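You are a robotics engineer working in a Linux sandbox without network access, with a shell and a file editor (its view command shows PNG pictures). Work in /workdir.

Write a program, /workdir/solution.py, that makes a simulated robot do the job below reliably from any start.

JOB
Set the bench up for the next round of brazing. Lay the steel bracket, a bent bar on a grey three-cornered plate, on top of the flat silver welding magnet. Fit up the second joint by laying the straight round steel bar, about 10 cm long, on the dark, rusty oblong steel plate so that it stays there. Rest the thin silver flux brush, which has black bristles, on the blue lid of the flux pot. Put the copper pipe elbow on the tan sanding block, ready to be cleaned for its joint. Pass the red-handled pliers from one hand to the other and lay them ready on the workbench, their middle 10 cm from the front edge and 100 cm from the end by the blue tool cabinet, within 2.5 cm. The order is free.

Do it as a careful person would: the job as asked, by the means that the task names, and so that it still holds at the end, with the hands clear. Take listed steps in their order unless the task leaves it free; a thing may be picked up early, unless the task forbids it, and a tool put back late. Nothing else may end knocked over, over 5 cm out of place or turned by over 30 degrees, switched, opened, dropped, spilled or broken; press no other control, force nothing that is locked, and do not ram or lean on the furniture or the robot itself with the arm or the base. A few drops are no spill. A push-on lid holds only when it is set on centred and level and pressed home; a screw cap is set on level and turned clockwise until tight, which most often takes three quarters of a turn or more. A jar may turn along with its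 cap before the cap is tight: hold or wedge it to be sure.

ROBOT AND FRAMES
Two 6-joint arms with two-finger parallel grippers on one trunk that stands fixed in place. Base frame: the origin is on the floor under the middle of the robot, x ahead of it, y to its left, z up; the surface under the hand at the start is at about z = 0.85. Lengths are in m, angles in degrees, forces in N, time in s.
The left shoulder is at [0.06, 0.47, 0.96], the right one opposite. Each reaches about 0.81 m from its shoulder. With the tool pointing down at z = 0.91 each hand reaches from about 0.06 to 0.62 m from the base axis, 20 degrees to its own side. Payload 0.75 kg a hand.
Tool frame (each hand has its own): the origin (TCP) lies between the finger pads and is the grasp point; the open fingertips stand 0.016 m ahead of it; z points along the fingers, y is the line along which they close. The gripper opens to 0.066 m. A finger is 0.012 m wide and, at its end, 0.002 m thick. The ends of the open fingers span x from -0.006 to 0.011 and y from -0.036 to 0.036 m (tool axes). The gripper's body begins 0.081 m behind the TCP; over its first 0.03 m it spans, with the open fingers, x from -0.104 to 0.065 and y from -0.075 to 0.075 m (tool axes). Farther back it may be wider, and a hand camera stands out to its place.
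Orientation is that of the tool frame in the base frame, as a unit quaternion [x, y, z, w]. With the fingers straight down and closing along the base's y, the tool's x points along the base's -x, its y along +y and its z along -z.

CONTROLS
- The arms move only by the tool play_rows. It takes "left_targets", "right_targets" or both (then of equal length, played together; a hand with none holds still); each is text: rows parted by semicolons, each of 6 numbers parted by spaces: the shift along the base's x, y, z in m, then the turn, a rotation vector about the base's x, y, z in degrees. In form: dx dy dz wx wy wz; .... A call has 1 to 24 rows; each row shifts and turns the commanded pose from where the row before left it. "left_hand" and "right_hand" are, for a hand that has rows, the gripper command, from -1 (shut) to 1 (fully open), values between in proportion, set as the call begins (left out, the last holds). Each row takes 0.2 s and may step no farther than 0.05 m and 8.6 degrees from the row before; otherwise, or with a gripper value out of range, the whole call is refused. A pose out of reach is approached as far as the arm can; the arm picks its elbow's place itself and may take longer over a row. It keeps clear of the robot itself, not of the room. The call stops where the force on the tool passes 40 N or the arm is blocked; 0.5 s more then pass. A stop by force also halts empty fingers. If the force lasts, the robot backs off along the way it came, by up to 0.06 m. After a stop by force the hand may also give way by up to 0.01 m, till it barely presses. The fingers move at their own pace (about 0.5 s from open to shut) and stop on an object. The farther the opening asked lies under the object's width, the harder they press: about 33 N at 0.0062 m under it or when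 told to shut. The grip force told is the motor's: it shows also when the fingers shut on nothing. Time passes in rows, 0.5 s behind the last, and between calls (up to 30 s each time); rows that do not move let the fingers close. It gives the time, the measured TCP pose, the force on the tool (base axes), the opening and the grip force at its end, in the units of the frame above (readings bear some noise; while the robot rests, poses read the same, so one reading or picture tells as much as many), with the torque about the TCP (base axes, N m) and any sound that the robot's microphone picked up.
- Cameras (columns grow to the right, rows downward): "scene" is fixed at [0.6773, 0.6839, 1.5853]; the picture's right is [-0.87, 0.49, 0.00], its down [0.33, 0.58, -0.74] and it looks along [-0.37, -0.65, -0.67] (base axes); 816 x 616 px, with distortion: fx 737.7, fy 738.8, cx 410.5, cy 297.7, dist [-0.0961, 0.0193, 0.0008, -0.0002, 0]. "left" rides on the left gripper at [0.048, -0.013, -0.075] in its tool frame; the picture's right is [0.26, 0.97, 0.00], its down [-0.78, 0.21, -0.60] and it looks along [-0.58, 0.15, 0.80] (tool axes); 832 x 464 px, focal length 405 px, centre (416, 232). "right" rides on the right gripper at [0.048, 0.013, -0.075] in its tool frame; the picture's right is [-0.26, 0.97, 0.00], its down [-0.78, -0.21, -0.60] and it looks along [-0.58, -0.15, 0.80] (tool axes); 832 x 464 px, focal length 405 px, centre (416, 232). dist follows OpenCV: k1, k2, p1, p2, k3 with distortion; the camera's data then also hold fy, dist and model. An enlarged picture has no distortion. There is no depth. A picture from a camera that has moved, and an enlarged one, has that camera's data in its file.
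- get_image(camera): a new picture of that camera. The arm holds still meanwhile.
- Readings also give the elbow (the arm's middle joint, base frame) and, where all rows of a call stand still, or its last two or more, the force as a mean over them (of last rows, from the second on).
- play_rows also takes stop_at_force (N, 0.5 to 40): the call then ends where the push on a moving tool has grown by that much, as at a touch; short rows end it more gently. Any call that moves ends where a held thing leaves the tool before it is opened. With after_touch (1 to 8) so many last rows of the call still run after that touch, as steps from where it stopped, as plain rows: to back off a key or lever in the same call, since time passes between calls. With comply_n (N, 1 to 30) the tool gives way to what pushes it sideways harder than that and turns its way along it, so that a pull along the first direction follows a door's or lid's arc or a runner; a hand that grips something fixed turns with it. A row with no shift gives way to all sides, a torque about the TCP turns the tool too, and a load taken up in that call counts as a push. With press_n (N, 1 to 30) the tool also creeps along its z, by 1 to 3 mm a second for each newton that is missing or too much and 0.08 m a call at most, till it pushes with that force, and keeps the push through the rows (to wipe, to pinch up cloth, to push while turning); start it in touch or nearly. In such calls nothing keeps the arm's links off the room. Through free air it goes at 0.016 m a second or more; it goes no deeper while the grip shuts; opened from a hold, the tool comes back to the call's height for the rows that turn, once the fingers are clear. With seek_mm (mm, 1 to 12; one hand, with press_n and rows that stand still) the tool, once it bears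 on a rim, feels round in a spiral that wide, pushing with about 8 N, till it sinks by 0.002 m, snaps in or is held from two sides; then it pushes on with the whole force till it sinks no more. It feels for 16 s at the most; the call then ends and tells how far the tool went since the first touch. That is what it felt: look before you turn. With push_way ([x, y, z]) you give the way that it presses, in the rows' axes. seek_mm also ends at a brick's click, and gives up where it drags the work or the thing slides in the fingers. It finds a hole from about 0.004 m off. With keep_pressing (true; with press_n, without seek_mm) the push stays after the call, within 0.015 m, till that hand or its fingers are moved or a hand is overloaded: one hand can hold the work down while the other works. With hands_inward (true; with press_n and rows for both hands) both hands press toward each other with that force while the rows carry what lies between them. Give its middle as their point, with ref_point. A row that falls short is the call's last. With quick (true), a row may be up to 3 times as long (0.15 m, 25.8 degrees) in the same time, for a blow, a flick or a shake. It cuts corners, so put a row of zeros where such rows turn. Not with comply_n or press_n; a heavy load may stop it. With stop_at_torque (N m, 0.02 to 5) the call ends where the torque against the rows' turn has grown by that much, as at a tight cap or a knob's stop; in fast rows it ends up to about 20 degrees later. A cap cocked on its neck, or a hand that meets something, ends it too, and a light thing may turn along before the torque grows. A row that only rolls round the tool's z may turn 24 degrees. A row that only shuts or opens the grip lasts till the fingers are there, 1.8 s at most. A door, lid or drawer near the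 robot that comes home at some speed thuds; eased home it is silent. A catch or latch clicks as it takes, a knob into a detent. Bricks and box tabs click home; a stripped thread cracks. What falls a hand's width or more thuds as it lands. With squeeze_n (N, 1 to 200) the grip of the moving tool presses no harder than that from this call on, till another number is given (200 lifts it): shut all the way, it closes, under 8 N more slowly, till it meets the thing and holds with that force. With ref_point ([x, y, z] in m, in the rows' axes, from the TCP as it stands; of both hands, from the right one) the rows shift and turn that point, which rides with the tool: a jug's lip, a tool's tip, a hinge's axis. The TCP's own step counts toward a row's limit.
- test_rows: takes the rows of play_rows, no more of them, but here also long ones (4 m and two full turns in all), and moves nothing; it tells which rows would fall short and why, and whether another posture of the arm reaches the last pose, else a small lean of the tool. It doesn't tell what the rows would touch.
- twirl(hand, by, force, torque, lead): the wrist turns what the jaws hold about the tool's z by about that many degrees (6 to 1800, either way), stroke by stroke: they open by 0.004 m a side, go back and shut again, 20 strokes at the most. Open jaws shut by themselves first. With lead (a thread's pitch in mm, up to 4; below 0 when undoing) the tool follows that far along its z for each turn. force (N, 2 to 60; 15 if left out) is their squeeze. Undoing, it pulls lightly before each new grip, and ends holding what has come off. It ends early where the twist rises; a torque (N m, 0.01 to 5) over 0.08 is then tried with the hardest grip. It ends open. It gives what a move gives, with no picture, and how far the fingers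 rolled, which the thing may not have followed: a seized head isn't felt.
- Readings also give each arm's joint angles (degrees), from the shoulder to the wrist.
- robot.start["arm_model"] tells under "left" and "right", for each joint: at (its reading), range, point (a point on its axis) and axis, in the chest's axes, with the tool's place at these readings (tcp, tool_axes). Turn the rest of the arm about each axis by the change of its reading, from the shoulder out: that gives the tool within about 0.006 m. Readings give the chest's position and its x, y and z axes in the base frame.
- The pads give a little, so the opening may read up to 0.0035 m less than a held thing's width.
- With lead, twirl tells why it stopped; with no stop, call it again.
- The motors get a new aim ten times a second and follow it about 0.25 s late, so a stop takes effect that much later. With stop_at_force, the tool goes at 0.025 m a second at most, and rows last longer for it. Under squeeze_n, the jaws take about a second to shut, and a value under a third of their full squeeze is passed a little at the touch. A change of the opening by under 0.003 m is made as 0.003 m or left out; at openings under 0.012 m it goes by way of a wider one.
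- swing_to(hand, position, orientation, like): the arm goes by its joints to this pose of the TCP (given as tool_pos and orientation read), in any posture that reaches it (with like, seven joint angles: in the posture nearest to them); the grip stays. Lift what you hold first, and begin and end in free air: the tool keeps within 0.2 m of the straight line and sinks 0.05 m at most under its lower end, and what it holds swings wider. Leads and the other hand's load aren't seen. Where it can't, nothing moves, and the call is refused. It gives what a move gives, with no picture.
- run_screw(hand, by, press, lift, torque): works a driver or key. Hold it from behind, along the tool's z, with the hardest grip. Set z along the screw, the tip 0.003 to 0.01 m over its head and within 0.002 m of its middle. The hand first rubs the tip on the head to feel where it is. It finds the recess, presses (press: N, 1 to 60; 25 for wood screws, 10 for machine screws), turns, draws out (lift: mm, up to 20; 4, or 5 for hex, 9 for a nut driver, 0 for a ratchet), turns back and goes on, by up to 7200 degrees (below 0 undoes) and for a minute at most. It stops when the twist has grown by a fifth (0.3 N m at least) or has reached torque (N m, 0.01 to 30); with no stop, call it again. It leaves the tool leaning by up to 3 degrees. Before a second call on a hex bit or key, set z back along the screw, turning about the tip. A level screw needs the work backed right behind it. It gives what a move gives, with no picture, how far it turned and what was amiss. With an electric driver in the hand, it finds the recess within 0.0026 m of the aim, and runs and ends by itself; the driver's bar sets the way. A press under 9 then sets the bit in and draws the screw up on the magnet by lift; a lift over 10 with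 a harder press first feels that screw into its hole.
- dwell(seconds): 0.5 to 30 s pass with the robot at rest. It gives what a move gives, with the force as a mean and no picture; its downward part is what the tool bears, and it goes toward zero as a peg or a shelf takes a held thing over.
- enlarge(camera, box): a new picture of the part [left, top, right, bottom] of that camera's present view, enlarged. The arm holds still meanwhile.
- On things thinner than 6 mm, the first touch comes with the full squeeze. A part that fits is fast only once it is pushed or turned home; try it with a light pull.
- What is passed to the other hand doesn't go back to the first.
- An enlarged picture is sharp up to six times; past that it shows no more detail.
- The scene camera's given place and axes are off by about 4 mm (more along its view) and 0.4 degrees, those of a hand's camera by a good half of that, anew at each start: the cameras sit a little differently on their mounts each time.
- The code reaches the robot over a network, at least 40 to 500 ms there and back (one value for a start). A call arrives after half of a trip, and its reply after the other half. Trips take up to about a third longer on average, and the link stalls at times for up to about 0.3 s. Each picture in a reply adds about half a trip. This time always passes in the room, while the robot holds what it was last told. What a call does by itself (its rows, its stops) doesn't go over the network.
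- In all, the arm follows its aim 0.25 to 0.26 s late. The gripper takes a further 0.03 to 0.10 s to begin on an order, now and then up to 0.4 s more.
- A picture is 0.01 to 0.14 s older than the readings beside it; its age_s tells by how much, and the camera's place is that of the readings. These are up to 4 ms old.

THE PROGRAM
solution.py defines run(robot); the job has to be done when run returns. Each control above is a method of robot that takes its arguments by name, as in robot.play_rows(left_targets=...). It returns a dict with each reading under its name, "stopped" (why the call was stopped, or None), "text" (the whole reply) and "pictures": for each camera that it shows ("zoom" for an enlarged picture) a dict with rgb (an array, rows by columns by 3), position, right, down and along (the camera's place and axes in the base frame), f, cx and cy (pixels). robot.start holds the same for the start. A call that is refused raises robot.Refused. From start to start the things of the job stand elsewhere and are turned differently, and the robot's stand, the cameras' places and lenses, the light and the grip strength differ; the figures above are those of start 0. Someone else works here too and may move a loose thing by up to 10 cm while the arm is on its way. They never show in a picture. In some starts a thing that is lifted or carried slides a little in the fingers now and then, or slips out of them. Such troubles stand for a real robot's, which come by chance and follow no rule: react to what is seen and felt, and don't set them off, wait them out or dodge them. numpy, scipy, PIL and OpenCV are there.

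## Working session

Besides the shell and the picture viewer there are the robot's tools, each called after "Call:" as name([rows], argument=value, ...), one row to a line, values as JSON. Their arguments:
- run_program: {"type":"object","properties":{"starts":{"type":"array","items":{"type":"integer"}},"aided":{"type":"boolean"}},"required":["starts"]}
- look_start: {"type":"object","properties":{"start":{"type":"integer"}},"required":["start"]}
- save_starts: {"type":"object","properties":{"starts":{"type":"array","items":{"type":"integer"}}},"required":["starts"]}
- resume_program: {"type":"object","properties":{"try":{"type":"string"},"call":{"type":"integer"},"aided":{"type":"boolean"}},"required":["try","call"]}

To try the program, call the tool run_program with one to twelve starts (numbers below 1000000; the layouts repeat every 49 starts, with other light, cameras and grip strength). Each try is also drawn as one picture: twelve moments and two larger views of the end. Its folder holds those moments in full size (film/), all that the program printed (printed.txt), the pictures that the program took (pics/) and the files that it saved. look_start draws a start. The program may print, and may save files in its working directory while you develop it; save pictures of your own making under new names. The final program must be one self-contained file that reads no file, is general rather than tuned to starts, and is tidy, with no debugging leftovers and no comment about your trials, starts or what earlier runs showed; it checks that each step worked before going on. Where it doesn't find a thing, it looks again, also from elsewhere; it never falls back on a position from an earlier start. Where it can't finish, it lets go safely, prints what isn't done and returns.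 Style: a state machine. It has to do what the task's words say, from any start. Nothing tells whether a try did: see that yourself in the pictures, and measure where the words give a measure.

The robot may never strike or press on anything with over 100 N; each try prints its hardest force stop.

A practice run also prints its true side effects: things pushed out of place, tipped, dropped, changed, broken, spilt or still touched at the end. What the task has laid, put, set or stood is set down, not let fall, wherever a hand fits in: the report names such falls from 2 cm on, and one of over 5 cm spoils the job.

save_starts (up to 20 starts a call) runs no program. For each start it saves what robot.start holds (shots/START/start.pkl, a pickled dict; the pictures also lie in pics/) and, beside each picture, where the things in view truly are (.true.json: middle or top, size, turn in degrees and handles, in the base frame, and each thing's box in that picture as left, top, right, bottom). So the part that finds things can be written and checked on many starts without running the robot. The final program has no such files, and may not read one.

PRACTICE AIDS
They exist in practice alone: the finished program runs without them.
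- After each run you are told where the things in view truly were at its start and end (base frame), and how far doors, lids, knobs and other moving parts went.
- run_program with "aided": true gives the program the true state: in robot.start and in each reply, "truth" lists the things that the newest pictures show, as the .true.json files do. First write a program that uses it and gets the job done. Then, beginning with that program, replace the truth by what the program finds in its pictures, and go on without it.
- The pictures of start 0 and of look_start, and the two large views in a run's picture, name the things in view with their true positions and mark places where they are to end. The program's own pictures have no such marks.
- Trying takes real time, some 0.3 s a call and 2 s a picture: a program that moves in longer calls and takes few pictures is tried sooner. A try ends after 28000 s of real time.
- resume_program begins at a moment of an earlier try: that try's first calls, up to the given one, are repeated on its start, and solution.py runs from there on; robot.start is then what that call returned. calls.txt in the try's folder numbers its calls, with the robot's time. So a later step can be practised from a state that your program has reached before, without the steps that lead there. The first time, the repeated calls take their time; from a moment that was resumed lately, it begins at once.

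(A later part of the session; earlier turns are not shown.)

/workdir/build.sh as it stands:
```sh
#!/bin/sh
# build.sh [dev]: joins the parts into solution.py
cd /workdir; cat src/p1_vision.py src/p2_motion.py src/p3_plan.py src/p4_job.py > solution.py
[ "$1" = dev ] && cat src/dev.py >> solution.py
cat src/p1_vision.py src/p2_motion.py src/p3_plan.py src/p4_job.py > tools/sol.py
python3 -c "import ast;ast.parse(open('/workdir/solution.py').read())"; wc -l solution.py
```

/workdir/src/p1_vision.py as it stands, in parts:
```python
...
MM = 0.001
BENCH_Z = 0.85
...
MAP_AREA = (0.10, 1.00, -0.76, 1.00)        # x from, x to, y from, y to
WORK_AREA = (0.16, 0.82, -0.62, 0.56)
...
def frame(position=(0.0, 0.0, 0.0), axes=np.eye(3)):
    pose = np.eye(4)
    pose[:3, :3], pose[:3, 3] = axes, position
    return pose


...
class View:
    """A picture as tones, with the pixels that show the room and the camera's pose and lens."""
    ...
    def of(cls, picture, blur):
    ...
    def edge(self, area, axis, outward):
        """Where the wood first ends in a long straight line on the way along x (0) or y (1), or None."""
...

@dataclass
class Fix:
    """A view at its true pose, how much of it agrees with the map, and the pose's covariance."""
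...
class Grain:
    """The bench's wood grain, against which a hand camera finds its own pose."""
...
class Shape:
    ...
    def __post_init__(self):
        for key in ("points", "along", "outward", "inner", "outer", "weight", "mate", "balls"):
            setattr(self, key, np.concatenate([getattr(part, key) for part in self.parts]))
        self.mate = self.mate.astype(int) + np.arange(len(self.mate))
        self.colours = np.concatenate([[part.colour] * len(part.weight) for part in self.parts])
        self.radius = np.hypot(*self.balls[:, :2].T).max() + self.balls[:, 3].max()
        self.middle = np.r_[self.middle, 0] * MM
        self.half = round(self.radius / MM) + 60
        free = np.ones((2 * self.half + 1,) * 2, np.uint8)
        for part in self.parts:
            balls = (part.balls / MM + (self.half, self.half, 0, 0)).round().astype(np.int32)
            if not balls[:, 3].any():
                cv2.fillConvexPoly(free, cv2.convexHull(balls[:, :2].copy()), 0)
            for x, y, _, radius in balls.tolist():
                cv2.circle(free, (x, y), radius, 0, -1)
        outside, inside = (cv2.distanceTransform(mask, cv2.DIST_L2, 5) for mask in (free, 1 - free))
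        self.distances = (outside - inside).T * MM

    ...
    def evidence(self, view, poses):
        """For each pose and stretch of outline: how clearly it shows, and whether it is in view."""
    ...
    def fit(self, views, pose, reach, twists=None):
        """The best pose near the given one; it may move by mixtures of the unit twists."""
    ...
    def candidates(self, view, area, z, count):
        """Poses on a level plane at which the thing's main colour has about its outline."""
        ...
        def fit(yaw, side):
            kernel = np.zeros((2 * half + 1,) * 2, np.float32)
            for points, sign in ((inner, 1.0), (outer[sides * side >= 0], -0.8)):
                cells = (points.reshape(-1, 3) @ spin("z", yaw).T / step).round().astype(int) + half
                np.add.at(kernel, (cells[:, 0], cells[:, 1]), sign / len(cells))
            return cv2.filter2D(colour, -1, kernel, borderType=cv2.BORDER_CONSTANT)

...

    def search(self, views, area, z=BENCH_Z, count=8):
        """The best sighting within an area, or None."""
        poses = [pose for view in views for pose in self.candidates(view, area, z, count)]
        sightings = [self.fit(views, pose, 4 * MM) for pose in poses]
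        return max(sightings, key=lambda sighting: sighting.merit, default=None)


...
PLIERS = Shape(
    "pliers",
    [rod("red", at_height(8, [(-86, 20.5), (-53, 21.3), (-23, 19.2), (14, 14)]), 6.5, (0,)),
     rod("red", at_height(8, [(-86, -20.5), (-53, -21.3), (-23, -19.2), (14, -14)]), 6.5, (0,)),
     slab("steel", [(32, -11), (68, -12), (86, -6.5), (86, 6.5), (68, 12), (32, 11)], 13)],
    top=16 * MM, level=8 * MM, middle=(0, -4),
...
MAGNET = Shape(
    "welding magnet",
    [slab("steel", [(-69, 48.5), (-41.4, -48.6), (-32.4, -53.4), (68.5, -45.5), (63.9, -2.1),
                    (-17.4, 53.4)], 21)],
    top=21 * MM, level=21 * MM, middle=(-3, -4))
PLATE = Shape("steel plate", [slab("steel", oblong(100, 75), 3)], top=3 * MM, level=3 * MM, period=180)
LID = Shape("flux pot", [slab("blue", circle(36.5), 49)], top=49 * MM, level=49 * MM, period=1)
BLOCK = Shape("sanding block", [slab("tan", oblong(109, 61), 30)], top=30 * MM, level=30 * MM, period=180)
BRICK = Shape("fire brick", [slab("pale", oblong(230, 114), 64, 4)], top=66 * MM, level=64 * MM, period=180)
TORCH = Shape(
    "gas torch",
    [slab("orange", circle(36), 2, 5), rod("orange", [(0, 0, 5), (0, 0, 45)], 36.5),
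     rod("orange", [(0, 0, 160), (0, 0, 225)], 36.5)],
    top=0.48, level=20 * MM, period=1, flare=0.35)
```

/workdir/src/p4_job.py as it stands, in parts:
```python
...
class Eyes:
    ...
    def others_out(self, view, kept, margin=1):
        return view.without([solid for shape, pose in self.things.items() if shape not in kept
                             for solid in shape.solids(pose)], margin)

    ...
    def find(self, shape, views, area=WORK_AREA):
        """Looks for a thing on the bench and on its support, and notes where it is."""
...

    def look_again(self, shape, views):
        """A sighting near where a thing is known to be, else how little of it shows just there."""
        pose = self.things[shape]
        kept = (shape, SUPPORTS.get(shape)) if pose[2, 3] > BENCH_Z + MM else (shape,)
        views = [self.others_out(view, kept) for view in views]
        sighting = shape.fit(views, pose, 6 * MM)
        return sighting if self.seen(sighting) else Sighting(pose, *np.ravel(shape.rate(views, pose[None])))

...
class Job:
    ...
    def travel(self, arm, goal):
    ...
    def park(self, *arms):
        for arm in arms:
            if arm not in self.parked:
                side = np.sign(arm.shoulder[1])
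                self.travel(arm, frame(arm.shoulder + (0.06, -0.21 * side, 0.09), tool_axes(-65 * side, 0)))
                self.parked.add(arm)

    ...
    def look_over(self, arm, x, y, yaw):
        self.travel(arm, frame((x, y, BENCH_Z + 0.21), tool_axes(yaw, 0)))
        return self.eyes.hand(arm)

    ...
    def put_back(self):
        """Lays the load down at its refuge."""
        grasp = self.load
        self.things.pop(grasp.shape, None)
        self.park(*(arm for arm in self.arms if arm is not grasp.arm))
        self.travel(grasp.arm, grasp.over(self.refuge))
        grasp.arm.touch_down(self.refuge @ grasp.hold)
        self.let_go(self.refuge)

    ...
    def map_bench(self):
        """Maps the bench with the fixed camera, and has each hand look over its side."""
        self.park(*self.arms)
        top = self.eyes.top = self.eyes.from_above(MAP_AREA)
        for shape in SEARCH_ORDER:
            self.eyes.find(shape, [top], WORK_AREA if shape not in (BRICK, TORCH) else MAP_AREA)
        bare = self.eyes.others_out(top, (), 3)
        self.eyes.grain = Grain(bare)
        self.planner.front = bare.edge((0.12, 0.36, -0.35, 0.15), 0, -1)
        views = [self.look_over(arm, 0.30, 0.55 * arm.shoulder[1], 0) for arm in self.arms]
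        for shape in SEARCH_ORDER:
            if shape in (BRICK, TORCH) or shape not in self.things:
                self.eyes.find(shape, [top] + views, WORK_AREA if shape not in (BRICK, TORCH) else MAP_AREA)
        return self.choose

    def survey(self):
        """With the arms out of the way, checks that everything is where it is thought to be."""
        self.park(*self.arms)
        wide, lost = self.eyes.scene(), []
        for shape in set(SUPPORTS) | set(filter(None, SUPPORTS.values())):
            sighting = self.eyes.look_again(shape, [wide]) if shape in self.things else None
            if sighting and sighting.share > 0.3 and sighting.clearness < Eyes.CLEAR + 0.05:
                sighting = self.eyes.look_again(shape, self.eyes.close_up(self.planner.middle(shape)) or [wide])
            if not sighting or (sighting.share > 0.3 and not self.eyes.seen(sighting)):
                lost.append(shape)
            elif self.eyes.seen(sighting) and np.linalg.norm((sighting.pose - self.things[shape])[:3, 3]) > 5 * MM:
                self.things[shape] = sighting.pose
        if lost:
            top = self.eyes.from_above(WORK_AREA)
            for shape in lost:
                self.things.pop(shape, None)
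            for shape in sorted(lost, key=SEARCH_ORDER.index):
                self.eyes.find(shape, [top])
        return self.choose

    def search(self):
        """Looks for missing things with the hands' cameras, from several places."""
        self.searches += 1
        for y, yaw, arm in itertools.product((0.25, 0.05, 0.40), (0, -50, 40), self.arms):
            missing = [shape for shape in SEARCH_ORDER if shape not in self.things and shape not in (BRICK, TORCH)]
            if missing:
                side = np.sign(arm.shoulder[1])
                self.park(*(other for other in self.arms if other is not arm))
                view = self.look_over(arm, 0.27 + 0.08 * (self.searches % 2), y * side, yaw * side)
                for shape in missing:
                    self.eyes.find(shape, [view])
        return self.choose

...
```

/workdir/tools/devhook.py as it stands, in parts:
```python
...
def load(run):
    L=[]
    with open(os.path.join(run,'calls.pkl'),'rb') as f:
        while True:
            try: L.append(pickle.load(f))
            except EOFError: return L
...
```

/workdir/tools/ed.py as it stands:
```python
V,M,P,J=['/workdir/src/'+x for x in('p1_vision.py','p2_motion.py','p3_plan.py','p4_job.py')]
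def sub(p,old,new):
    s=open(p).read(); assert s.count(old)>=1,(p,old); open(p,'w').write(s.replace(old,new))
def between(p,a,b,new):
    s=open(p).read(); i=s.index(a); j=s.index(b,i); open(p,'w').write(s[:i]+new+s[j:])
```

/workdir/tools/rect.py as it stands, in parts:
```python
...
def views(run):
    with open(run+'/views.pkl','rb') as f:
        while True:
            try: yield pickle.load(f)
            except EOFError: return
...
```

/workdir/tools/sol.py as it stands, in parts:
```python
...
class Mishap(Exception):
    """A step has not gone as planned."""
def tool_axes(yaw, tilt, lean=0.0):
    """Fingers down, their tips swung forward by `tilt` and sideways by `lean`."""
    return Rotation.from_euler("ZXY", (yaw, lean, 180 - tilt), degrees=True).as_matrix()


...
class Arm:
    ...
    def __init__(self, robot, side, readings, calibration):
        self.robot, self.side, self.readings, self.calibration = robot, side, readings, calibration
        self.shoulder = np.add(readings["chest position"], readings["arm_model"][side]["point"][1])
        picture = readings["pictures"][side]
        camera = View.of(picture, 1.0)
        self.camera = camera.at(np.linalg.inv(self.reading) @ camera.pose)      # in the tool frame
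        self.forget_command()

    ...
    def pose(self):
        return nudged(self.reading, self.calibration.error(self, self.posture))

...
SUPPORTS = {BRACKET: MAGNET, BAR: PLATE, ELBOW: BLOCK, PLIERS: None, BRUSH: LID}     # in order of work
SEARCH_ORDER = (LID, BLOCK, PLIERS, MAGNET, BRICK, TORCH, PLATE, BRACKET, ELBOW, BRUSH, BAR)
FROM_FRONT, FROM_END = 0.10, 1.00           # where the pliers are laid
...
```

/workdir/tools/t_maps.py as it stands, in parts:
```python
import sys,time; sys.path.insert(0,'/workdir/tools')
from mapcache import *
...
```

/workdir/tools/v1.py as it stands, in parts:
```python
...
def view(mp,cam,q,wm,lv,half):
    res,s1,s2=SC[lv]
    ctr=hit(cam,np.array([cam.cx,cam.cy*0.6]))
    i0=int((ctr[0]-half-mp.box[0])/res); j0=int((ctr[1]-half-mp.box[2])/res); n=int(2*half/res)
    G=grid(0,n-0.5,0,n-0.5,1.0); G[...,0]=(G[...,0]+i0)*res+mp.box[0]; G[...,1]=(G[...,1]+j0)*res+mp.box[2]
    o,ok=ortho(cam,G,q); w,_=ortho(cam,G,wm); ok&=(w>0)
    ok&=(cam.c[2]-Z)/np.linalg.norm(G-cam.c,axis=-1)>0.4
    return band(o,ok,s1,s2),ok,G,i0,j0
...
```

```bash
cd /workdir && cat > /tmp/e8.py <<'EOF'
import sys; sys.path.insert(0,'/workdir/tools')
from ed import *
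sub(V,'''        self.radius = np.hypot(''','''        self.thin = np.concatenate([[part.mate.any()] * len(part.weight) for part in self.parts])
        self.radius = np.hypot(''')
between(V,'    def search(self, views, area','@dataclass\nclass Sighting','''    def whole(self, views, pose):
        """Whether a thin rod shows all along and ends where it should, as far as it is in view."""
        clearness, seen = (np.concatenate(rows) for rows in zip(*(self.evidence(view, pose[None]) for view in views)))
        return not (self.thin & seen.any(0) & ((clearness * seen).max(0) < 0.25)).any()

    def search(self, views, area, z=BENCH_Z, count=8):
        """The best sighting within an area, or None."""
        sightings = [self.fit(views, pose, 4 * MM) for view in views for pose in self.candidates(view, area, z, count)]
        sightings = [sighting for sighting in sightings if z > BENCH_Z or self.whole(views, sighting.pose)]
        return max(sightings, key=lambda sighting: sighting.merit, default=None)


''')
between(J,'''        for shape in SEARCH_ORDER:
            self.eyes.find(shape, [top], WORK''','    def survey(self):','''        self.planner.front = top.edge((0.12, 0.36, -0.35, 0.15), 0, -1)
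        if not self.planner.front:
            raise Mishap("the front edge of the bench was not found")
        self.eyes.find_all(top, [])
        self.eyes.grain = Grain(self.eyes.others_out(top, (), 3))
        self.eyes.find_all(top, [self.look_over(arm, 0.30, 0.26 * arm.sign, yaw * arm.sign)
                                 for arm in self.arms for yaw in (0, 30)])
        return self.choose

''')
sub(J,'''    def look_again(self, shape, views):''','''    def find_all(self, top, views):
        """Finds everything anew: on the map, and what does not show well there in the other views."""
        self.things.clear()
        for shape in SEARCH_ORDER:
            choices = [[top] + views] * (shape in OBSTACLES) + [[top]] + [[view] for view in views]
            any(self.find(shape, choice, MAP_AREA if shape in OBSTACLES else WORK_AREA) for choice in choices)

    def look_again(self, shape, views):''')
sub(J,"shape not in (BRICK, TORCH)]","shape not in OBSTACLES]")
sub(P,'''SEARCH_ORDER = (LID, BLOCK, PLIERS, MAGNET, BRICK, TORCH, PLATE,''','''OBSTACLES = (BRICK, TORCH)
SEARCH_ORDER = (LID, BLOCK, PLIERS, MAGNET, *OBSTACLES, PLATE,''')
sub(J,'''                side = np.sign(arm.shoulder[1])
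                self.travel(arm, frame(arm.shoulder + (0.06, -0.21 * side, 0.09), tool_axes(-65 * side, 0)))''','''                self.travel(arm, frame(arm.shoulder + (0.06, -0.21 * arm.sign, 0.09), tool_axes(-65 * arm.sign, 0)))''')
sub(J,'''                side = np.sign(arm.shoulder[1])
                self.park(''','''                self.park(''')
sub(J,"y * side, yaw * side)","y * arm.sign, yaw * arm.sign)")
sub(M,'''        picture = readings["pictures"][side]
        camera = View.of(picture, 1.0)
''','''        self.sign = np.sign(self.shoulder[1])
        camera = View.of(readings["pictures"][side], 1.0)
''')
EOF
python3 /tmp/e8.py && ./build.sh dev; for s in 9 19; do echo "--- $s"; grep -v "reg doubt\|learn\|again\|search" runs/017_start$s/log.txt | grep -A400 "plan pliers" | grep -B3 -A3 "MISHAP" | cut -c1-170 | head -70; done
```

```text
1775 solution.py
--- 9
182|  touch r off 2.4 -0.1 1.7 / 0.2 -0.5 -0.0 F [20.7, -0.6, 14.0] calls 6
184|  grip r 0 -> 47.5 32.4
185| == hand_over t=262 cpu=58
187| !! MISHAP the right arm stopped: stopped in row 9 (right hand): the held thing left the tool; the commanded pose is now the measured one
187| == recover t=266 cpu=58
187| == recover t=266 cpu=58
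189| == survey t=270 cpu=58
--
216| == hand_over t=301 cpu=66
225|  inhand pliers c0.71 s1.72 -1.7 0.0 -0.2 / -0.0 -2.4 -0.0
232|  grip l 0 -> 54.3 33.1
235| !! MISHAP the right arm stopped: stopped in row 12 (right hand): the force on the tool passed its limit at 40 N (the readings are from after the stop); the commanded
235| == recover t=330 cpu=67
249|  touch l off -0.9 -4.8 3.7 / -0.7 -0.6 -0.7 F [2.1, -4.5, 6.4] calls 9
252| == survey t=353 cpu=67
--- 19
142|  touch r off 1.0 1.5 0.8 / 0.4 -0.4 0.0 F [-3.9, 4.7, 15.2] calls 6
144|  grip r 0 -> 54.2 32.7
145| == hand_over t=231 cpu=65
147| !! MISHAP the right arm stopped: stopped in row 9 (right hand): the held thing left the tool; the commanded pose is now the measured one
147| == recover t=235 cpu=65
147| == recover t=235 cpu=65
149| == survey t=239 cpu=65
--
166|  follow pliers moved 1.6 (464.7 -353.1 0.0 y-14)
172|  touch r off -1.0 0.7 0.4 / 0.1 -0.4 -0.2 F [-6.1, 0.7, 15.4] calls 6
174|  grip r 0 -> 54.2 33.2
175| !! MISHAP the right arm stopped: stopped in row 8 (right hand): the held thing left the tool; the commanded pose is now the measured one
175| == recover t=280 cpu=80
175| == recover t=280 cpu=80
177| == survey t=284 cpu=80
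--
200|  touch r off 1.8 0.8 0.8 / 0.4 -0.1 -0.2 F [-8.3, -4.1, 4.3] calls 6
202|  grip r 0 -> 54.2 33.2
203| == hand_over t=323 cpu=94
205| !! MISHAP the right arm stopped: stopped in row 8 (right hand): the held thing left the tool; the commanded pose is now the measured one
205| == recover t=327 cpu=94
205| == recover t=327 cpu=94
207| == survey t=332 cpu=94
--
233| == hand_over t=374 cpu=112
244|  inhand pliers c0.47 s1.36 14.9 -0.0 -0.7 / 0.0 -9.8 -0.0
249|  grip l 0 -> 54.1 33.1
252| !! MISHAP the right arm stopped: stopped in row 10 (right hand): the force on the tool passed its limit at 40 N (the readings are from after the stop) (hand on the o
252| == recover t=404 cpu=113
267|  touch l off -16.1 -6.4 3.6 / -0.1 -0.3 -1.5 F [-1.7, 7.1, 4.5] calls 8
270| == survey t=429 cpu=113
--
295| == pick t=457 cpu=121
305|  follow pliers moved 1.6 (285.2 -107.7 0.0 y-22)
311|  touch l off 5.7 -16.3 127.5 / 1.8 -0.9 -2.8 F [0.1, 0.2, -0.2] calls 6
311| !! MISHAP the fingers have met something over the pliers
311| == recover t=471 cpu=121
312| == survey t=472 cpu=121
323| == choose t=487 cpu=122
--
333|  follow pliers moved 4.5 (285.1 -106.9 0.0 y-24)
333| == pick t=502 cpu=125
347|  follow pliers moved 0.0 (285.1 -106.9 0.0 y-24)
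356| !! MISHAP the left arm stopped: stopped in row 3 (left hand): the force on the tool passed its limit at 40 N (the readings are from after the stop); the commanded po
356| == recover t=529 cpu=126
357| == survey t=532 cpu=126
362| == choose t=540 cpu=126
```

```bash
cd /workdir && grep -v "reg doubt\|again\|search" runs/017_start19/log.txt | awk -F'|' '$1>=252 && $1<=400' | cut -c1-150 | head -70; python3 tools/calls.py runs/017_start19 293 311 | cut -c1-200
```

```text
252| !! MISHAP the right arm stopped: stopped in row 10 (right hand): the force on the tool passed its limit at 40 N (the readings are from after the 
252| == recover t=404 cpu=113
267|  touch l off -16.1 -6.4 3.6 / -0.1 -0.3 -1.5 F [-1.7, 7.1, 4.5] calls 8
270| == survey t=429 cpu=113
285| == choose t=435 cpu=117
285| plan copper elbow 11.2 l g1 t0 l10 o44 > None (287.0 -0.0 0.0 y-135)
285| plan pliers 1.3 l g1 t-24 l0 o66 > None (309.0 -96.0 0.0 y-30)
285| == approach t=435 cpu=120
295|  learn l True moved 0.2 1.8 0.3 / -0.1 0.1 0.2  left -0.5 1.8 -0.6
295|  follow pliers moved 0.7 (286.2 -108.5 0.0 y-22)
295| == pick t=457 cpu=121
305|  learn l True moved 0.2 -0.8 -1.4 / 0.0 -0.1 -0.1  left 0.5 -1.5 -1.9
305|  follow pliers moved 1.6 (285.2 -107.7 0.0 y-22)
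311|  touch l off 5.7 -16.3 127.5 / 1.8 -0.9 -2.8 F [0.1, 0.2, -0.2] calls 6
311| !! MISHAP the fingers have met something over the pliers
311| == recover t=471 cpu=121
312| == survey t=472 cpu=121
323| == choose t=487 cpu=122
323| plan copper elbow 11.3 l g1 t0 l10 o44 > None (287.0 -0.0 0.0 y-135)
323| plan pliers 1.3 l g1 t-24 l0 o66 > None (309.0 -96.0 0.0 y-30)
323| == approach t=487 cpu=125
333|  learn l True moved 0.8 -0.4 1.2 / -0.1 0.1 0.1  left 0.0 0.3 0.2
333|  follow pliers moved 4.5 (285.1 -106.9 0.0 y-24)
333| == pick t=502 cpu=125
347|  learn l True moved -0.2 0.9 -0.7 / 0.1 0.1 -0.0  left -0.1 0.8 -0.1
347|  follow pliers moved 0.0 (285.1 -106.9 0.0 y-24)
356| !! MISHAP the left arm stopped: stopped in row 3 (left hand): the force on the tool passed its limit at 40 N (the readings are from after the sto
356| == recover t=529 cpu=126
357| == survey t=532 cpu=126
362| == choose t=540 cpu=126
362| plan copper elbow 11.3 l g1 t0 l10 o44 > None (287.0 -0.0 0.0 y-135)
362| plan pliers 2.3 l g1 t-34 l0 o66 > None (308.4 -95.7 0.0 y-20)
362| == approach t=540 cpu=129
367|  learn l True moved 0.2 0.7 0.7 / -0.1 -0.1 -0.1  left 0.1 0.9 0.4
367|  follow pliers moved 8.4 (292.3 -113.4 0.0 y-10)
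367| == pick t=551 cpu=130
372|  learn l True moved -0.0 -0.0 0.2 / -0.1 -0.1 -0.0  left -0.4 0.3 -0.1
372|  follow pliers moved 1.9 (293.8 -113.7 0.0 y-10)
376|  touch l off -1.1 0.1 3.1 / 0.2 -0.1 -0.6 F [0.9, -7.9, 5.1] calls 4
378|  grip l 0 -> 53.8 32.8
379| == deliver t=566 cpu=131
382|  learn l True moved 0.0 -0.1 0.3 / -0.1 -0.0 -0.1  left -0.2 0.4 0.2
383| == set_down t=568 cpu=131
389|  touch l off 1.1 0.8 3.0 / -0.3 -0.1 0.3 F [-1.8, -3.3, 8.9] calls 6
392| == inspect t=580 cpu=131
395|  learn l True moved 0.0 0.1 -0.1 / -0.1 -0.0 -0.0  left 0.1 0.4 -0.3
397|  follow pliers moved 5.0 (312.3 -94.2 0.0 y-20)
397| == survey t=588 cpu=132
399| == choose t=588 cpu=133
399| plan copper elbow 11.3 l g1 t0 l10 o44 > None (367.0 200.0 0.0 y-135)
399| plan flux brush 0.5 l g0 t12 l0 o26 > None (500.9 101.5 49.0 y130)
399| == approach t=588 cpu=136
293 l n3 ask -1 -0 -0 got -0.9 0.4 -15.8 z109.4 lag 44 12 19 ql 4.9 -13.9 24.0 -1.6 -17.9 -7.6 F 2 -12 -3 sp 0.605/0.585 w66.0 
294 l n1 ask 0 0 0 got -0.1 0.0 0.2 z109.6 lag 44 12 19 ql 4.9 -14.0 24.1 -1.6 -18.0 -7.7 F 2 -12 -4 sp 0.605/0.585 w66.0 
295 get_image left
296 l n3 ask 0 0 0 got 0.0 0.0 0.7 z110.3 lag 44 12 18 ql 4.9 -13.7 23.6 -1.5 -17.7 -7.6 F 3 -11 -3 sp 0.605/0.585 w66.0 
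297 l n2 ask -27 33 22 got -1.3 0.7 -0.1 z110.2 lag 18 43 40 ql 3.0 -22.2 34.2 -0.5 -17.0 -7.2 F 5 -25 1 sp 0.604/0.564 w66.0 
298 l n1 ask 1 0 1 got 0.5 -0.1 10.8 z121.0 lag 19 44 30 ql 3.0 -22.8 37.4 -0.2 -18.6 -8.1 F 2 -11 0 sp 0.605/0.564 w66.0 
299 l n1 ask 1 0 0 got 0.4 0.6 -4.5 z116.5 lag 20 43 35 ql 3.0 -22.7 36.3 -0.2 -18.2 -7.9 F 3 -18 -0 sp 0.605/0.564 w66.0 
300 l n1 ask 0 0 0 got 0.2 0.2 -2.8 z113.7 lag 19 43 38 ql 3.0 -22.5 35.4 -0.2 -17.8 -7.9 F 3 -22 -1 sp 0.605/0.564 w66.0 
301 l n3 ask 2 -21 -55 got 0.1 0.1 0.1 z113.8 lag 21 22 -18 ql 2.8 -18.1 38.6 1.4 -26.7 -14.1 F 2 -21 -1 sp 0.605/0.557 w66.0 
302 l n4 ask 4 1 2 got -0.1 0.1 5.3 z119.1 lag 25 23 -20 ql 2.8 -18.7 40.8 2.8 -27.9 -14.7 F 0 6 -7 sp 0.605/0.557 w66.0 
303 l n4 ask 4 1 2 got 0.8 1.6 20.5 z139.6 lag 29 22 -39 ql 2.8 -18.6 44.4 3.9 -29.9 -15.5 F -1 8 -1 sp 0.606/0.557 w66.0 
304 l n6 ask 0 0 0 got -0.3 0.9 -2.3 z137.3 lag 29 21 -36 ql 2.8 -18.3 43.4 3.9 -29.7 -15.2 F -0 6 1 sp 0.606/0.557 w66.0 
305 get_image left
306 l n19 ask -1 -0 -14 got 0.5 0.8 3.8 z141.1 lag 27 20 -54 ql 2.7 -18.2 46.7 4.2 -32.6 -17.0 F -0 4 2 sp 0.606/0.553 w66.0 
307 l n21 ask 0 0 0 got 0.0 0.4 4.0 z145.1 lag 27 19 -58 ql 2.6 -16.9 44.9 4.3 -31.7 -16.7 F -1 6 2 sp 0.606/0.553 w66.0 
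308 l n21 ask 0 -0 0 got -0.2 0.7 0.7 z145.8 lag 27 19 -58 ql 2.7 -18.5 48.2 4.2 -33.5 -17.5 F 0 2 1 sp 0.606/0.553 w66.0 
309 l n21 ask 0 0 0 got -0.3 0.9 1.7 z147.5 lag 28 18 -60 ql 2.7 -18.4 48.2 4.2 -33.8 -17.9 F -1 4 0 sp 0.606/0.553 w66.0 
310 l n23 ask -1 1 -39 got -0.1 1.1 -0.3 z147.2 lag 27 18 -98 ql 2.7 -13.8 46.6 4.5 -34.4 -17.9 F -0 3 -1 sp 0.606/0.551 w66.0 
311 l n5 ask 9 -5 143 got 0.0 0.1 0.1 z147.3 lag 36 13 45 ql 2.7 -8.4 9.5 2.9 -6.4 -4.5 F 0 0 -0 sp 0.606/0.602 w66.0 
```

```bash
cd /workdir && python3 tools/calls.py runs/017_start19 253 292 | cut -c1-180; python3 - <<'EOF'
import sys; sys.path.insert(0,'/workdir/tools')
from devhook import load
L=load('runs/017_start19')
for i in list(range(286,294))+[297,303,311,312,313,314]:
    r=L[i][2]; print(i,L[i][0],r.get('left_joint angles'),r.get('left_elbow'),r.get('stopped'))
print(L[0][2]['arm_model']['left']['range'])
print(L[291][2]['text'][:900])
EOF
```

```text
253 r n10 ask 13 5 40 got 15.6 4.5 38.2 z189.8 lag -2 1 2 ql 0.3 -0.4 0.1 0.1 -0.0 -0.6 F -10 -10 -6 sp 0.483/0.483 w66.0 
254 swing_to None
255 r n9 ask -150 -74 7 got -151.3 -72.8 12.0 z201.6 lag -0 -0 4 ql 0.3 -1.1 0.0 -0.2 -0.5 -0.1 F 4 10 6 sp 0.361/0.361 w66.0 
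256 l n4 ask -3 2 6 got -4.7 1.7 -10.0 z59.1 lag 37 6 26 ql 3.7 -2.1 -1.0 -0.3 -0.0 -2.5 F 1 -27 -2 sp 0.531/0.533 w54.1 
257 l n3 ask 23 8 -22 got 22.9 8.4 -1.3 z57.8 lag 36 6 5 ql 3.7 0.9 -2.8 -0.9 1.1 -2.1 F -1 12 -0 sp 0.531/0.538 w54.1 
258 l n2 ask 1 -2 -0 got 0.3 -0.6 -1.5 z56.3 lag 37 5 7 ql 3.7 0.9 -3.1 -0.8 1.1 -1.7 F -2 24 0 sp 0.532/0.540 w54.1 
259 l n1 ask 0 -1 1 got 0.7 -1.8 1.1 z57.4 lag 36 5 7 ql 3.7 0.7 -2.5 -0.6 0.8 -1.9 F -2 24 -0 sp 0.534/0.540 w54.1 
260 l n6 ask 0 2 -20 got -0.4 0.0 -13.2 z44.2 lag 37 7 1 ql 3.7 0.9 -1.7 -0.0 0.3 -2.4 F 0 -5 4 sp 0.530/0.534 w54.1 
261 l n3 ask 1 -5 4 got 0.2 -1.9 -1.7 z42.5 lag 37 5 7 ql 3.7 0.7 -2.6 -0.6 0.6 -2.0 F -3 22 0 sp 0.530/0.537 w54.1 
262 l n3 ask -1 2 25 got -0.3 2.3 0.6 z43.1 lag 36 5 31 ql 3.7 -1.8 -2.4 -1.0 1.0 -1.9 F -1 -7 -3 sp 0.530/0.537 w54.1 
263 l n3 ask -1 2 -7 got -0.4 1.4 -1.3 z41.8 lag 35 5 25 ql 3.6 -1.8 -1.5 -0.6 0.1 -2.3 F 1 -18 -0 sp 0.530/0.534 w54.1 
264 l n5 ask 2 1 -35 got 0.3 -1.9 -11.3 z30.5 lag 37 8 2 ql 3.7 0.6 -1.4 -0.2 0.1 -2.3 F -1 2 3 sp 0.528/0.532 w54.1 
265 l n1 ask -10 -4 -4 got -7.2 -1.9 -3.6 z26.9 lag 34 6 1 ql 3.4 0.6 -1.3 -0.2 -0.1 -2.4 F -0 1 3 sp 0.528/0.531 w54.1 
266 l n1 ask 0 0 -2 got 0.1 -0.2 -1.0 z25.9 lag 34 6 0 ql 3.4 0.6 -1.2 -0.2 -0.2 -2.5 F -0 4 4 sp 0.528/0.531 w54.1 
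267 l n1 ask 0 0 -2 got 0.0 -0.9 0.2 z26.1 lag 34 7 -2 ql 3.5 0.8 -1.1 -0.3 -0.3 -2.4 F -2 7 4 sp 0.528/0.531 w54.1 
268 l n1 ask -5 -8 33 got -5.5 -3.7 2.0 z28.1 lag 34 2 29 ql 3.4 -1.8 -1.9 -0.5 0.6 -2.3 F 0 6 -2 sp 0.528/0.533 w54.1 
269 l n3 ask 0 0 0 got 0.6 -1.2 3.0 z31.1 lag 34 3 26 ql 3.4 -1.7 -1.7 -0.8 0.5 -2.1 F 1 3 -7 sp 0.529/0.533 w66.0 
270 l n9 ask -6 -1 52 got -5.6 -2.8 51.4 z82.5 lag 33 5 27 ql 3.5 -1.8 -1.6 -1.0 0.3 -2.2 F 0 4 -9 sp 0.539/0.543 w66.0 
271 l n1 ask -8 -2 11 got -6.8 -2.3 10.8 z93.3 lag 32 6 27 ql 3.4 -1.9 -1.6 -1.2 0.4 -1.9 F 1 2 -8 sp 0.542/0.546 w66.0 
272 l n12 ask -108 363 86 got -107.7 357.9 114.8 z208.1 lag 33 11 -2 ql 6.8 -0.3 0.7 2.2 -0.3 1.7 F 3 -11 5 sp 0.373/0.370 w66.0 
273 l n2 ask 14 4 -4 got 9.4 4.2 -3.2 z204.9 lag 37 10 -3 ql 7.4 -0.4 1.2 2.9 -1.6 1.9 F -0 -11 8 sp 0.369/0.364 w66.0 
274 l n1 ask 0 -1 -2 got 2.8 -0.1 -1.9 z203.0 lag 34 10 -3 ql 7.1 -0.5 1.1 2.4 -1.6 1.7 F 3 -10 8 sp 0.367/0.362 w66.0 
275 l n2 ask -4 -1 -0 got -3.8 -1.8 -0.4 z202.6 lag 35 11 -3 ql 7.3 -0.5 1.1 2.3 -1.3 1.4 F -1 -7 1 sp 0.367/0.362 w66.0 
276 get_image scene
277 enlarge scene
278 enlarge scene
279 get_image scene
280 enlarge scene
281 enlarge scene
282 enlarge scene
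283 enlarge scene
284 enlarge scene
285 enlarge scene
286 l n3 ask 0 0 0 got 0.3 1.1 -0.3 z202.3 lag 34 10 -2 ql 7.2 -0.3 0.9 2.3 -1.3 1.4 F -1 -5 0 sp 0.366/0.362 w66.0 
287 l n19 ask 156 -352 -109 got 155.6 -348.2 -113.7 z88.6 lag 35 6 3 ql 4.0 -4.1 7.5 -0.7 -9.1 -3.9 F -6 26 -4 sp 0.584/0.572 w66.0 
288 l n4 ask -14 -0 38 got -14.3 -3.9 18.3 z106.9 lag 36 10 22 ql 4.3 -6.4 8.0 -1.4 -8.9 -3.4 F 5 -33 4 sp 0.580/0.567 w66.0 
289 l n1 ask -0 -0 -0 got 0.5 0.4 -0.5 z106.4 lag 35 9 22 ql 4.1 -6.3 8.0 -1.0 -8.9 -3.5 F -0 -1 -5 sp 0.580/0.567 w66.0 
290 l n2 ask 3 1 1 got 1.1 -1.3 8.9 z115.3 lag 37 11 15 ql 4.3 -6.4 9.5 -0.7 -9.8 -4.1 F 5 -26 6 sp 0.583/0.567 w66.0 
291 l n2 ask 3 -22 -24 got 3.4 -18.9 -14.2 z101.1 lag 36 8 5 ql 4.0 -6.4 11.5 -1.2 -10.4 -4.5 F -6 31 -5 sp 0.599/0.587 w66.0 
292 l n2 ask -1 3 22 got -8.1 -1.3 24.1 z125.2 lag 44 12 4 ql 4.9 -15.4 29.9 -1.4 -20.6 -9.1 F 1 -3 2 sp 0.606/0.585 w66.0 
286 play_rows [82.7, -25.7, 0.0, 116.8, -7.5, 89.9, 9.0] [0.05, 0.5459, 1.2561] None
287 play_rows [79.4, 48.5, 0.0, 42.7, -31.2, 81.0, -129.4] [0.1089, 0.2099, 1.114] None
288 play_rows [79.8, 45.1, 0.0, 44.7, -27.7, 79.2, -125.0] [0.1049, 0.219, 1.1299] None
289 play_rows [79.6, 45.1, 0.0, 44.7, -27.3, 79.2, -125.0] [0.1059, 0.22, 1.1301] None
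290 play_rows [79.7, 45.1, 0.0, 43.3, -27.9, 80.0, -125.6] [0.1051, 0.22, 1.13] None
291 play_rows [79.6, 54.2, 0.0, 28.5, -27.0, 85.6, -128.1] [0.1101, 0.1961, 1.087] None
292 play_rows [80.4, 59.3, 0.0, 13.8, -27.1, 94.5, -131.8] [0.1079, 0.1859, 1.0619] None
293 play_rows [80.5, 59.3, 0.0, 16.7, -27.1, 93.3, -131.0] [0.1079, 0.1859, 1.0619] None
297 play_rows [80.6, 58.2, 0.0, 18.6, -27.1, 92.6, -130.5] [0.1068, 0.1869, 1.0669] None
303 play_rows [80.6, 58.0, 0.0, 13.8, -27.9, 95.5, -132.0] [0.1071, 0.188, 1.0689] None
311 play_rows [80.6, 58.2, 0.0, 11.8, -28.2, 97.6, -133.1] [0.1069, 0.188, 1.0679] None
312 play_rows [80.6, 60.5, 0.0, 12.3, -28.1, 97.9, -132.7] [0.1082, 0.1838, 1.056] None
313 play_rows [80.5, 61.3, 0.0, 15.4, -27.9, 96.3, -132.2] [0.108, 0.1819, 1.0521] None
314 play_rows [80.5, 60.3, 0.0, 16.8, -27.9, 95.4, -131.9] [0.108, 0.184, 1.0569] None
[[-175.0, 175.0], [-104.0, 70.0], [0.0, 0.0], [2.0, 178.0], [-175.0, 175.0], [-105.0, 126.0], [-175.0, 175.0]]
time: 454.1
left_tool_pos: [0.2599, -0.1168, 0.9511]
left_orientation: [0.941, -0.225, 0.253, -0.006]
left_contact_force: [-5.9, 30.8, -5.1]
left_moment: [0.15, -0.01, 0.12]
left_width: 0.066
left_grasp_force: 0.0
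left_joint angles: [79.6, 54.2, 0.0, 28.5, -27.0, 85.6, -128.1]
left_elbow: [0.1101, 0.1961, 1.087]
right_tool_pos: [0.1101, -0.2646, 1.052]
right_orientation: [-0.565, 0.825, 0.009, -0.004]
right_contact_force: [2.5, 2.6, 0.7]
right_moment: [-0.19, 0.14, 0.01]
right_width: 0.066
right_grasp_force: 0.0
right_joint angles: [75.3, -28.4, 0.0, 118.5, 1.0, 89.6, 6.5]
right_elbow: [0.037, -0.557, 1.2518]
left joints allow a turn about the tool's z of: [40.0, -300.0]
chest position: [0.0, -0.0, 0.9601]
chest axes: [[1.0, 0.0, 0.0], [0.0, 1.0, 0.0], [0.0, 0.0, 1.0]]
stops so far: 1, the hardest at 40 N
```

```bash
cd /workdir && grep -v "reg doubt\|again\|search" runs/017_start16/log.txt | grep -B14 -A14 "MISHAP" | cut -c1-150 | head -60; n=$(grep -m1 MISHAP runs/017_start16/log.txt | cut -d'|' -f1); python3 tools/calls.py runs/017_start16 $((n-9)) $((n+10)) | cut -c1-170
```

```text
157|  follow pliers moved 2.1 (440.6 -405.6 0.0 y0)
157| == pick t=280 cpu=59
160|  learn r True moved -0.4 0.3 0.6 / -0.1 -0.0 -0.0  left -0.5 0.4 0.4
160|  follow pliers moved 1.0 (440.1 -405.6 0.0 y1)
170|  touch r off 0.5 -2.4 -2.1 / 0.1 0.2 -0.1 F [6.7, -1.8, 13.4] calls 10
172|  grip r 0 -> 48.4 27.1
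173| == hand_over t=302 cpu=60
180|  learn l True moved 3.1 -3.0 0.9 / 0.1 -0.1 0.3  left 0.5 -2.3 -0.7
181|  learn r True moved 0.3 -0.3 -0.3 / -0.0 -0.1 -0.1  left -0.9 0.4 -0.6
182|  inhand pliers c0.73 s1.16 -4.9 -0.0 -0.1 / 0.0 -1.4 -0.0
185|  grip l 0 -> 54.2 27.9
188| == deliver t=332 cpu=60
191|  learn l True moved 1.4 -1.6 0.8 / 0.1 -0.0 -0.0  left 0.8 -1.2 -0.4
192| == set_down t=335 cpu=60
193| !! MISHAP the left arm stopped: stopped in row 4 (left hand): the force on the tool passed its limit at 40 N (the readings are from after the sto
193| == recover t=338 cpu=60
198| !! MISHAP the left arm stopped: stopped in row 2 (left hand): the force on the tool passed its limit at 40 N (the readings are from after the sto
198| == recover t=344 cpu=61
207|  touch l off -0.1 -1.7 5.2 / -0.5 -0.1 0.1 F [2.8, -9.6, 6.6] calls 5
211| == survey t=362 cpu=61
215| == choose t=367 cpu=61
215| plan copper elbow 8.1 l g0 t24 l0 o44 > None (497.6 -26.1 30.0 y42)
215| == approach t=367 cpu=62
221|  learn l True moved -0.0 -0.9 0.3 / 0.1 -0.1 0.0  left -0.4 -0.9 0.4
221|  follow copper elbow moved 0.5 (479.0 148.5 0.0 y169)
221| == pick t=378 cpu=62
225|  learn l True moved 0.2 -0.6 0.4 / 0.0 -0.1 -0.0  left -0.0 -0.9 0.2
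225|  follow copper elbow moved 5.9 (477.9 146.5 0.0 y175)
230|  touch l off 0.4 -1.8 1.7 / -0.4 -0.1 -0.0 F [21.7, -22.9, -0.9] calls 5
232|  grip l 0 -> 23.6 27.8
233| == deliver t=397 cpu=62
184 l n7 ask 11 -19 -23 got 10.2 -19.3 -23.7 z57.9 lag 3 -4 13 ql 0.2 -0.6 -0.7 0.1 -0.3 0.1 F -7 22 -0 sp 0.533/0.535 w66.0 
185 l n3 ask 0 0 0 got 1.4 0.2 -0.6 z57.3 lag 2 -4 13 ql 0.0 -0.7 -0.6 0.2 -0.4 -0.3 F -7 24 -0 sp 0.534/0.535 w54.2 
186 r n3 ask 0 0 0 got -0.4 1.6 0.7 z66.0 lag 0 -1 5 ql -0.1 -0.9 0.2 0.1 0.1 -0.2 F 0 1 2 sp 0.365/0.364 w66.0 
187 r n13 ask 12 -21 69 got 11.6 -20.0 58.8 z124.8 lag 0 -2 15 ql -0.4 -2.1 -0.5 0.1 0.8 -0.2 F -0 2 -9 sp 0.388/0.390 w66.0 
188 r n19 ask -212 -42 65 got -209.1 -40.0 75.7 z200.5 lag -3 -4 5 ql 0.4 -1.5 0.1 0.1 0.6 -0.2 F 4 10 4 sp 0.359/0.359 w66.0 
189 l n4 ask -0 -39 -5 got 0.3 -36.0 -7.2 z47.3 lag 1 -6 18 ql -0.1 -0.5 -1.8 0.1 0.3 0.3 F -9 32 0 sp 0.570/0.573 w54.2 
190 l n2 ask 9 -14 7 got 7.3 -17.1 4.8 z52.1 lag 3 -3 20 ql 0.1 -1.1 -0.8 0.3 -0.2 -0.0 F -11 34 -1 sp 0.587/0.588 w54.2 
191 get_image left
192 enlarge scene
193 l n5 ask -6 0 14 got 0.1 1.1 -4.4 z47.7 lag 0 0 0 ql 0.0 0.0 0.0 0.0 0.0 0.0 F -9 31 -0 sp 0.585/0.585 w54.2 stopped in row 4 (left hand): the force on the tool passe
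194 l n2 ask -3 14 12 got -3.0 13.0 -8.0 z39.7 lag -0 1 20 ql 0.0 -2.3 1.2 0.0 -0.5 -0.2 F 10 -36 -1 sp 0.573/0.570 w54.2 
195 l n2 ask -6 -2 13 got -4.5 -1.4 11.2 z50.9 lag -2 -0 22 ql -0.1 -2.3 1.0 -0.3 -0.5 0.1 F 9 -32 -1 sp 0.572/0.570 w54.2 
196 l n2 ask 4 -11 -25 got 3.0 -9.2 1.9 z52.8 lag -1 -2 -5 ql -0.1 0.9 -0.9 -0.2 0.2 0.3 F -10 34 1 sp 0.582/0.584 w54.2 
197 l n5 ask 2 -0 -21 got 0.3 -2.5 -18.0 z34.8 lag 0 0 -8 ql -0.1 0.6 0.3 0.9 -0.6 -0.6 F -3 12 2 sp 0.582/0.582 w54.2 
198 l n2 ask 1 -1 37 got 1.6 0.5 1.9 z36.7 lag 0 0 0 ql 0.0 0.0 0.0 0.0 0.0 0.0 F 3 -12 2 sp 0.580/0.580 w54.2 stopped in row 2 (left hand): the force on the tool passed 
199 l n2 ask -1 7 13 got -2.3 8.3 -13.9 z22.8 lag 1 -2 27 ql 0.0 -2.9 1.5 0.6 -1.3 -0.4 F 11 -36 -0 sp 0.575/0.572 w54.2 
200 l n1 ask 0 -0 14 got 0.7 -1.3 13.2 z36.0 lag 0 -1 28 ql -0.1 -3.0 1.5 0.8 -1.1 -0.5 F 10 -36 0 sp 0.573/0.570 w54.2 
201 l n2 ask -4 6 14 got -2.6 5.0 16.0 z52.0 lag -1 1 25 ql -0.0 -2.7 1.1 -0.0 -0.3 -0.0 F 9 -32 0 sp 0.571/0.569 w54.2 
202 l n2 ask 3 -14 -25 got 1.7 -11.7 0.3 z52.3 lag 1 -1 1 ql -0.1 0.2 -0.3 0.7 -0.2 -0.6 F -10 34 -1 sp 0.583/0.584 w54.2 
203 l n5 ask 3 1 -21 got 2.9 -1.1 -14.1 z38.2 lag 1 1 -6 ql -0.0 0.2 0.8 0.8 -0.7 -0.7 F 2 -8 3 sp 0.582/0.581 w54.2 
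```

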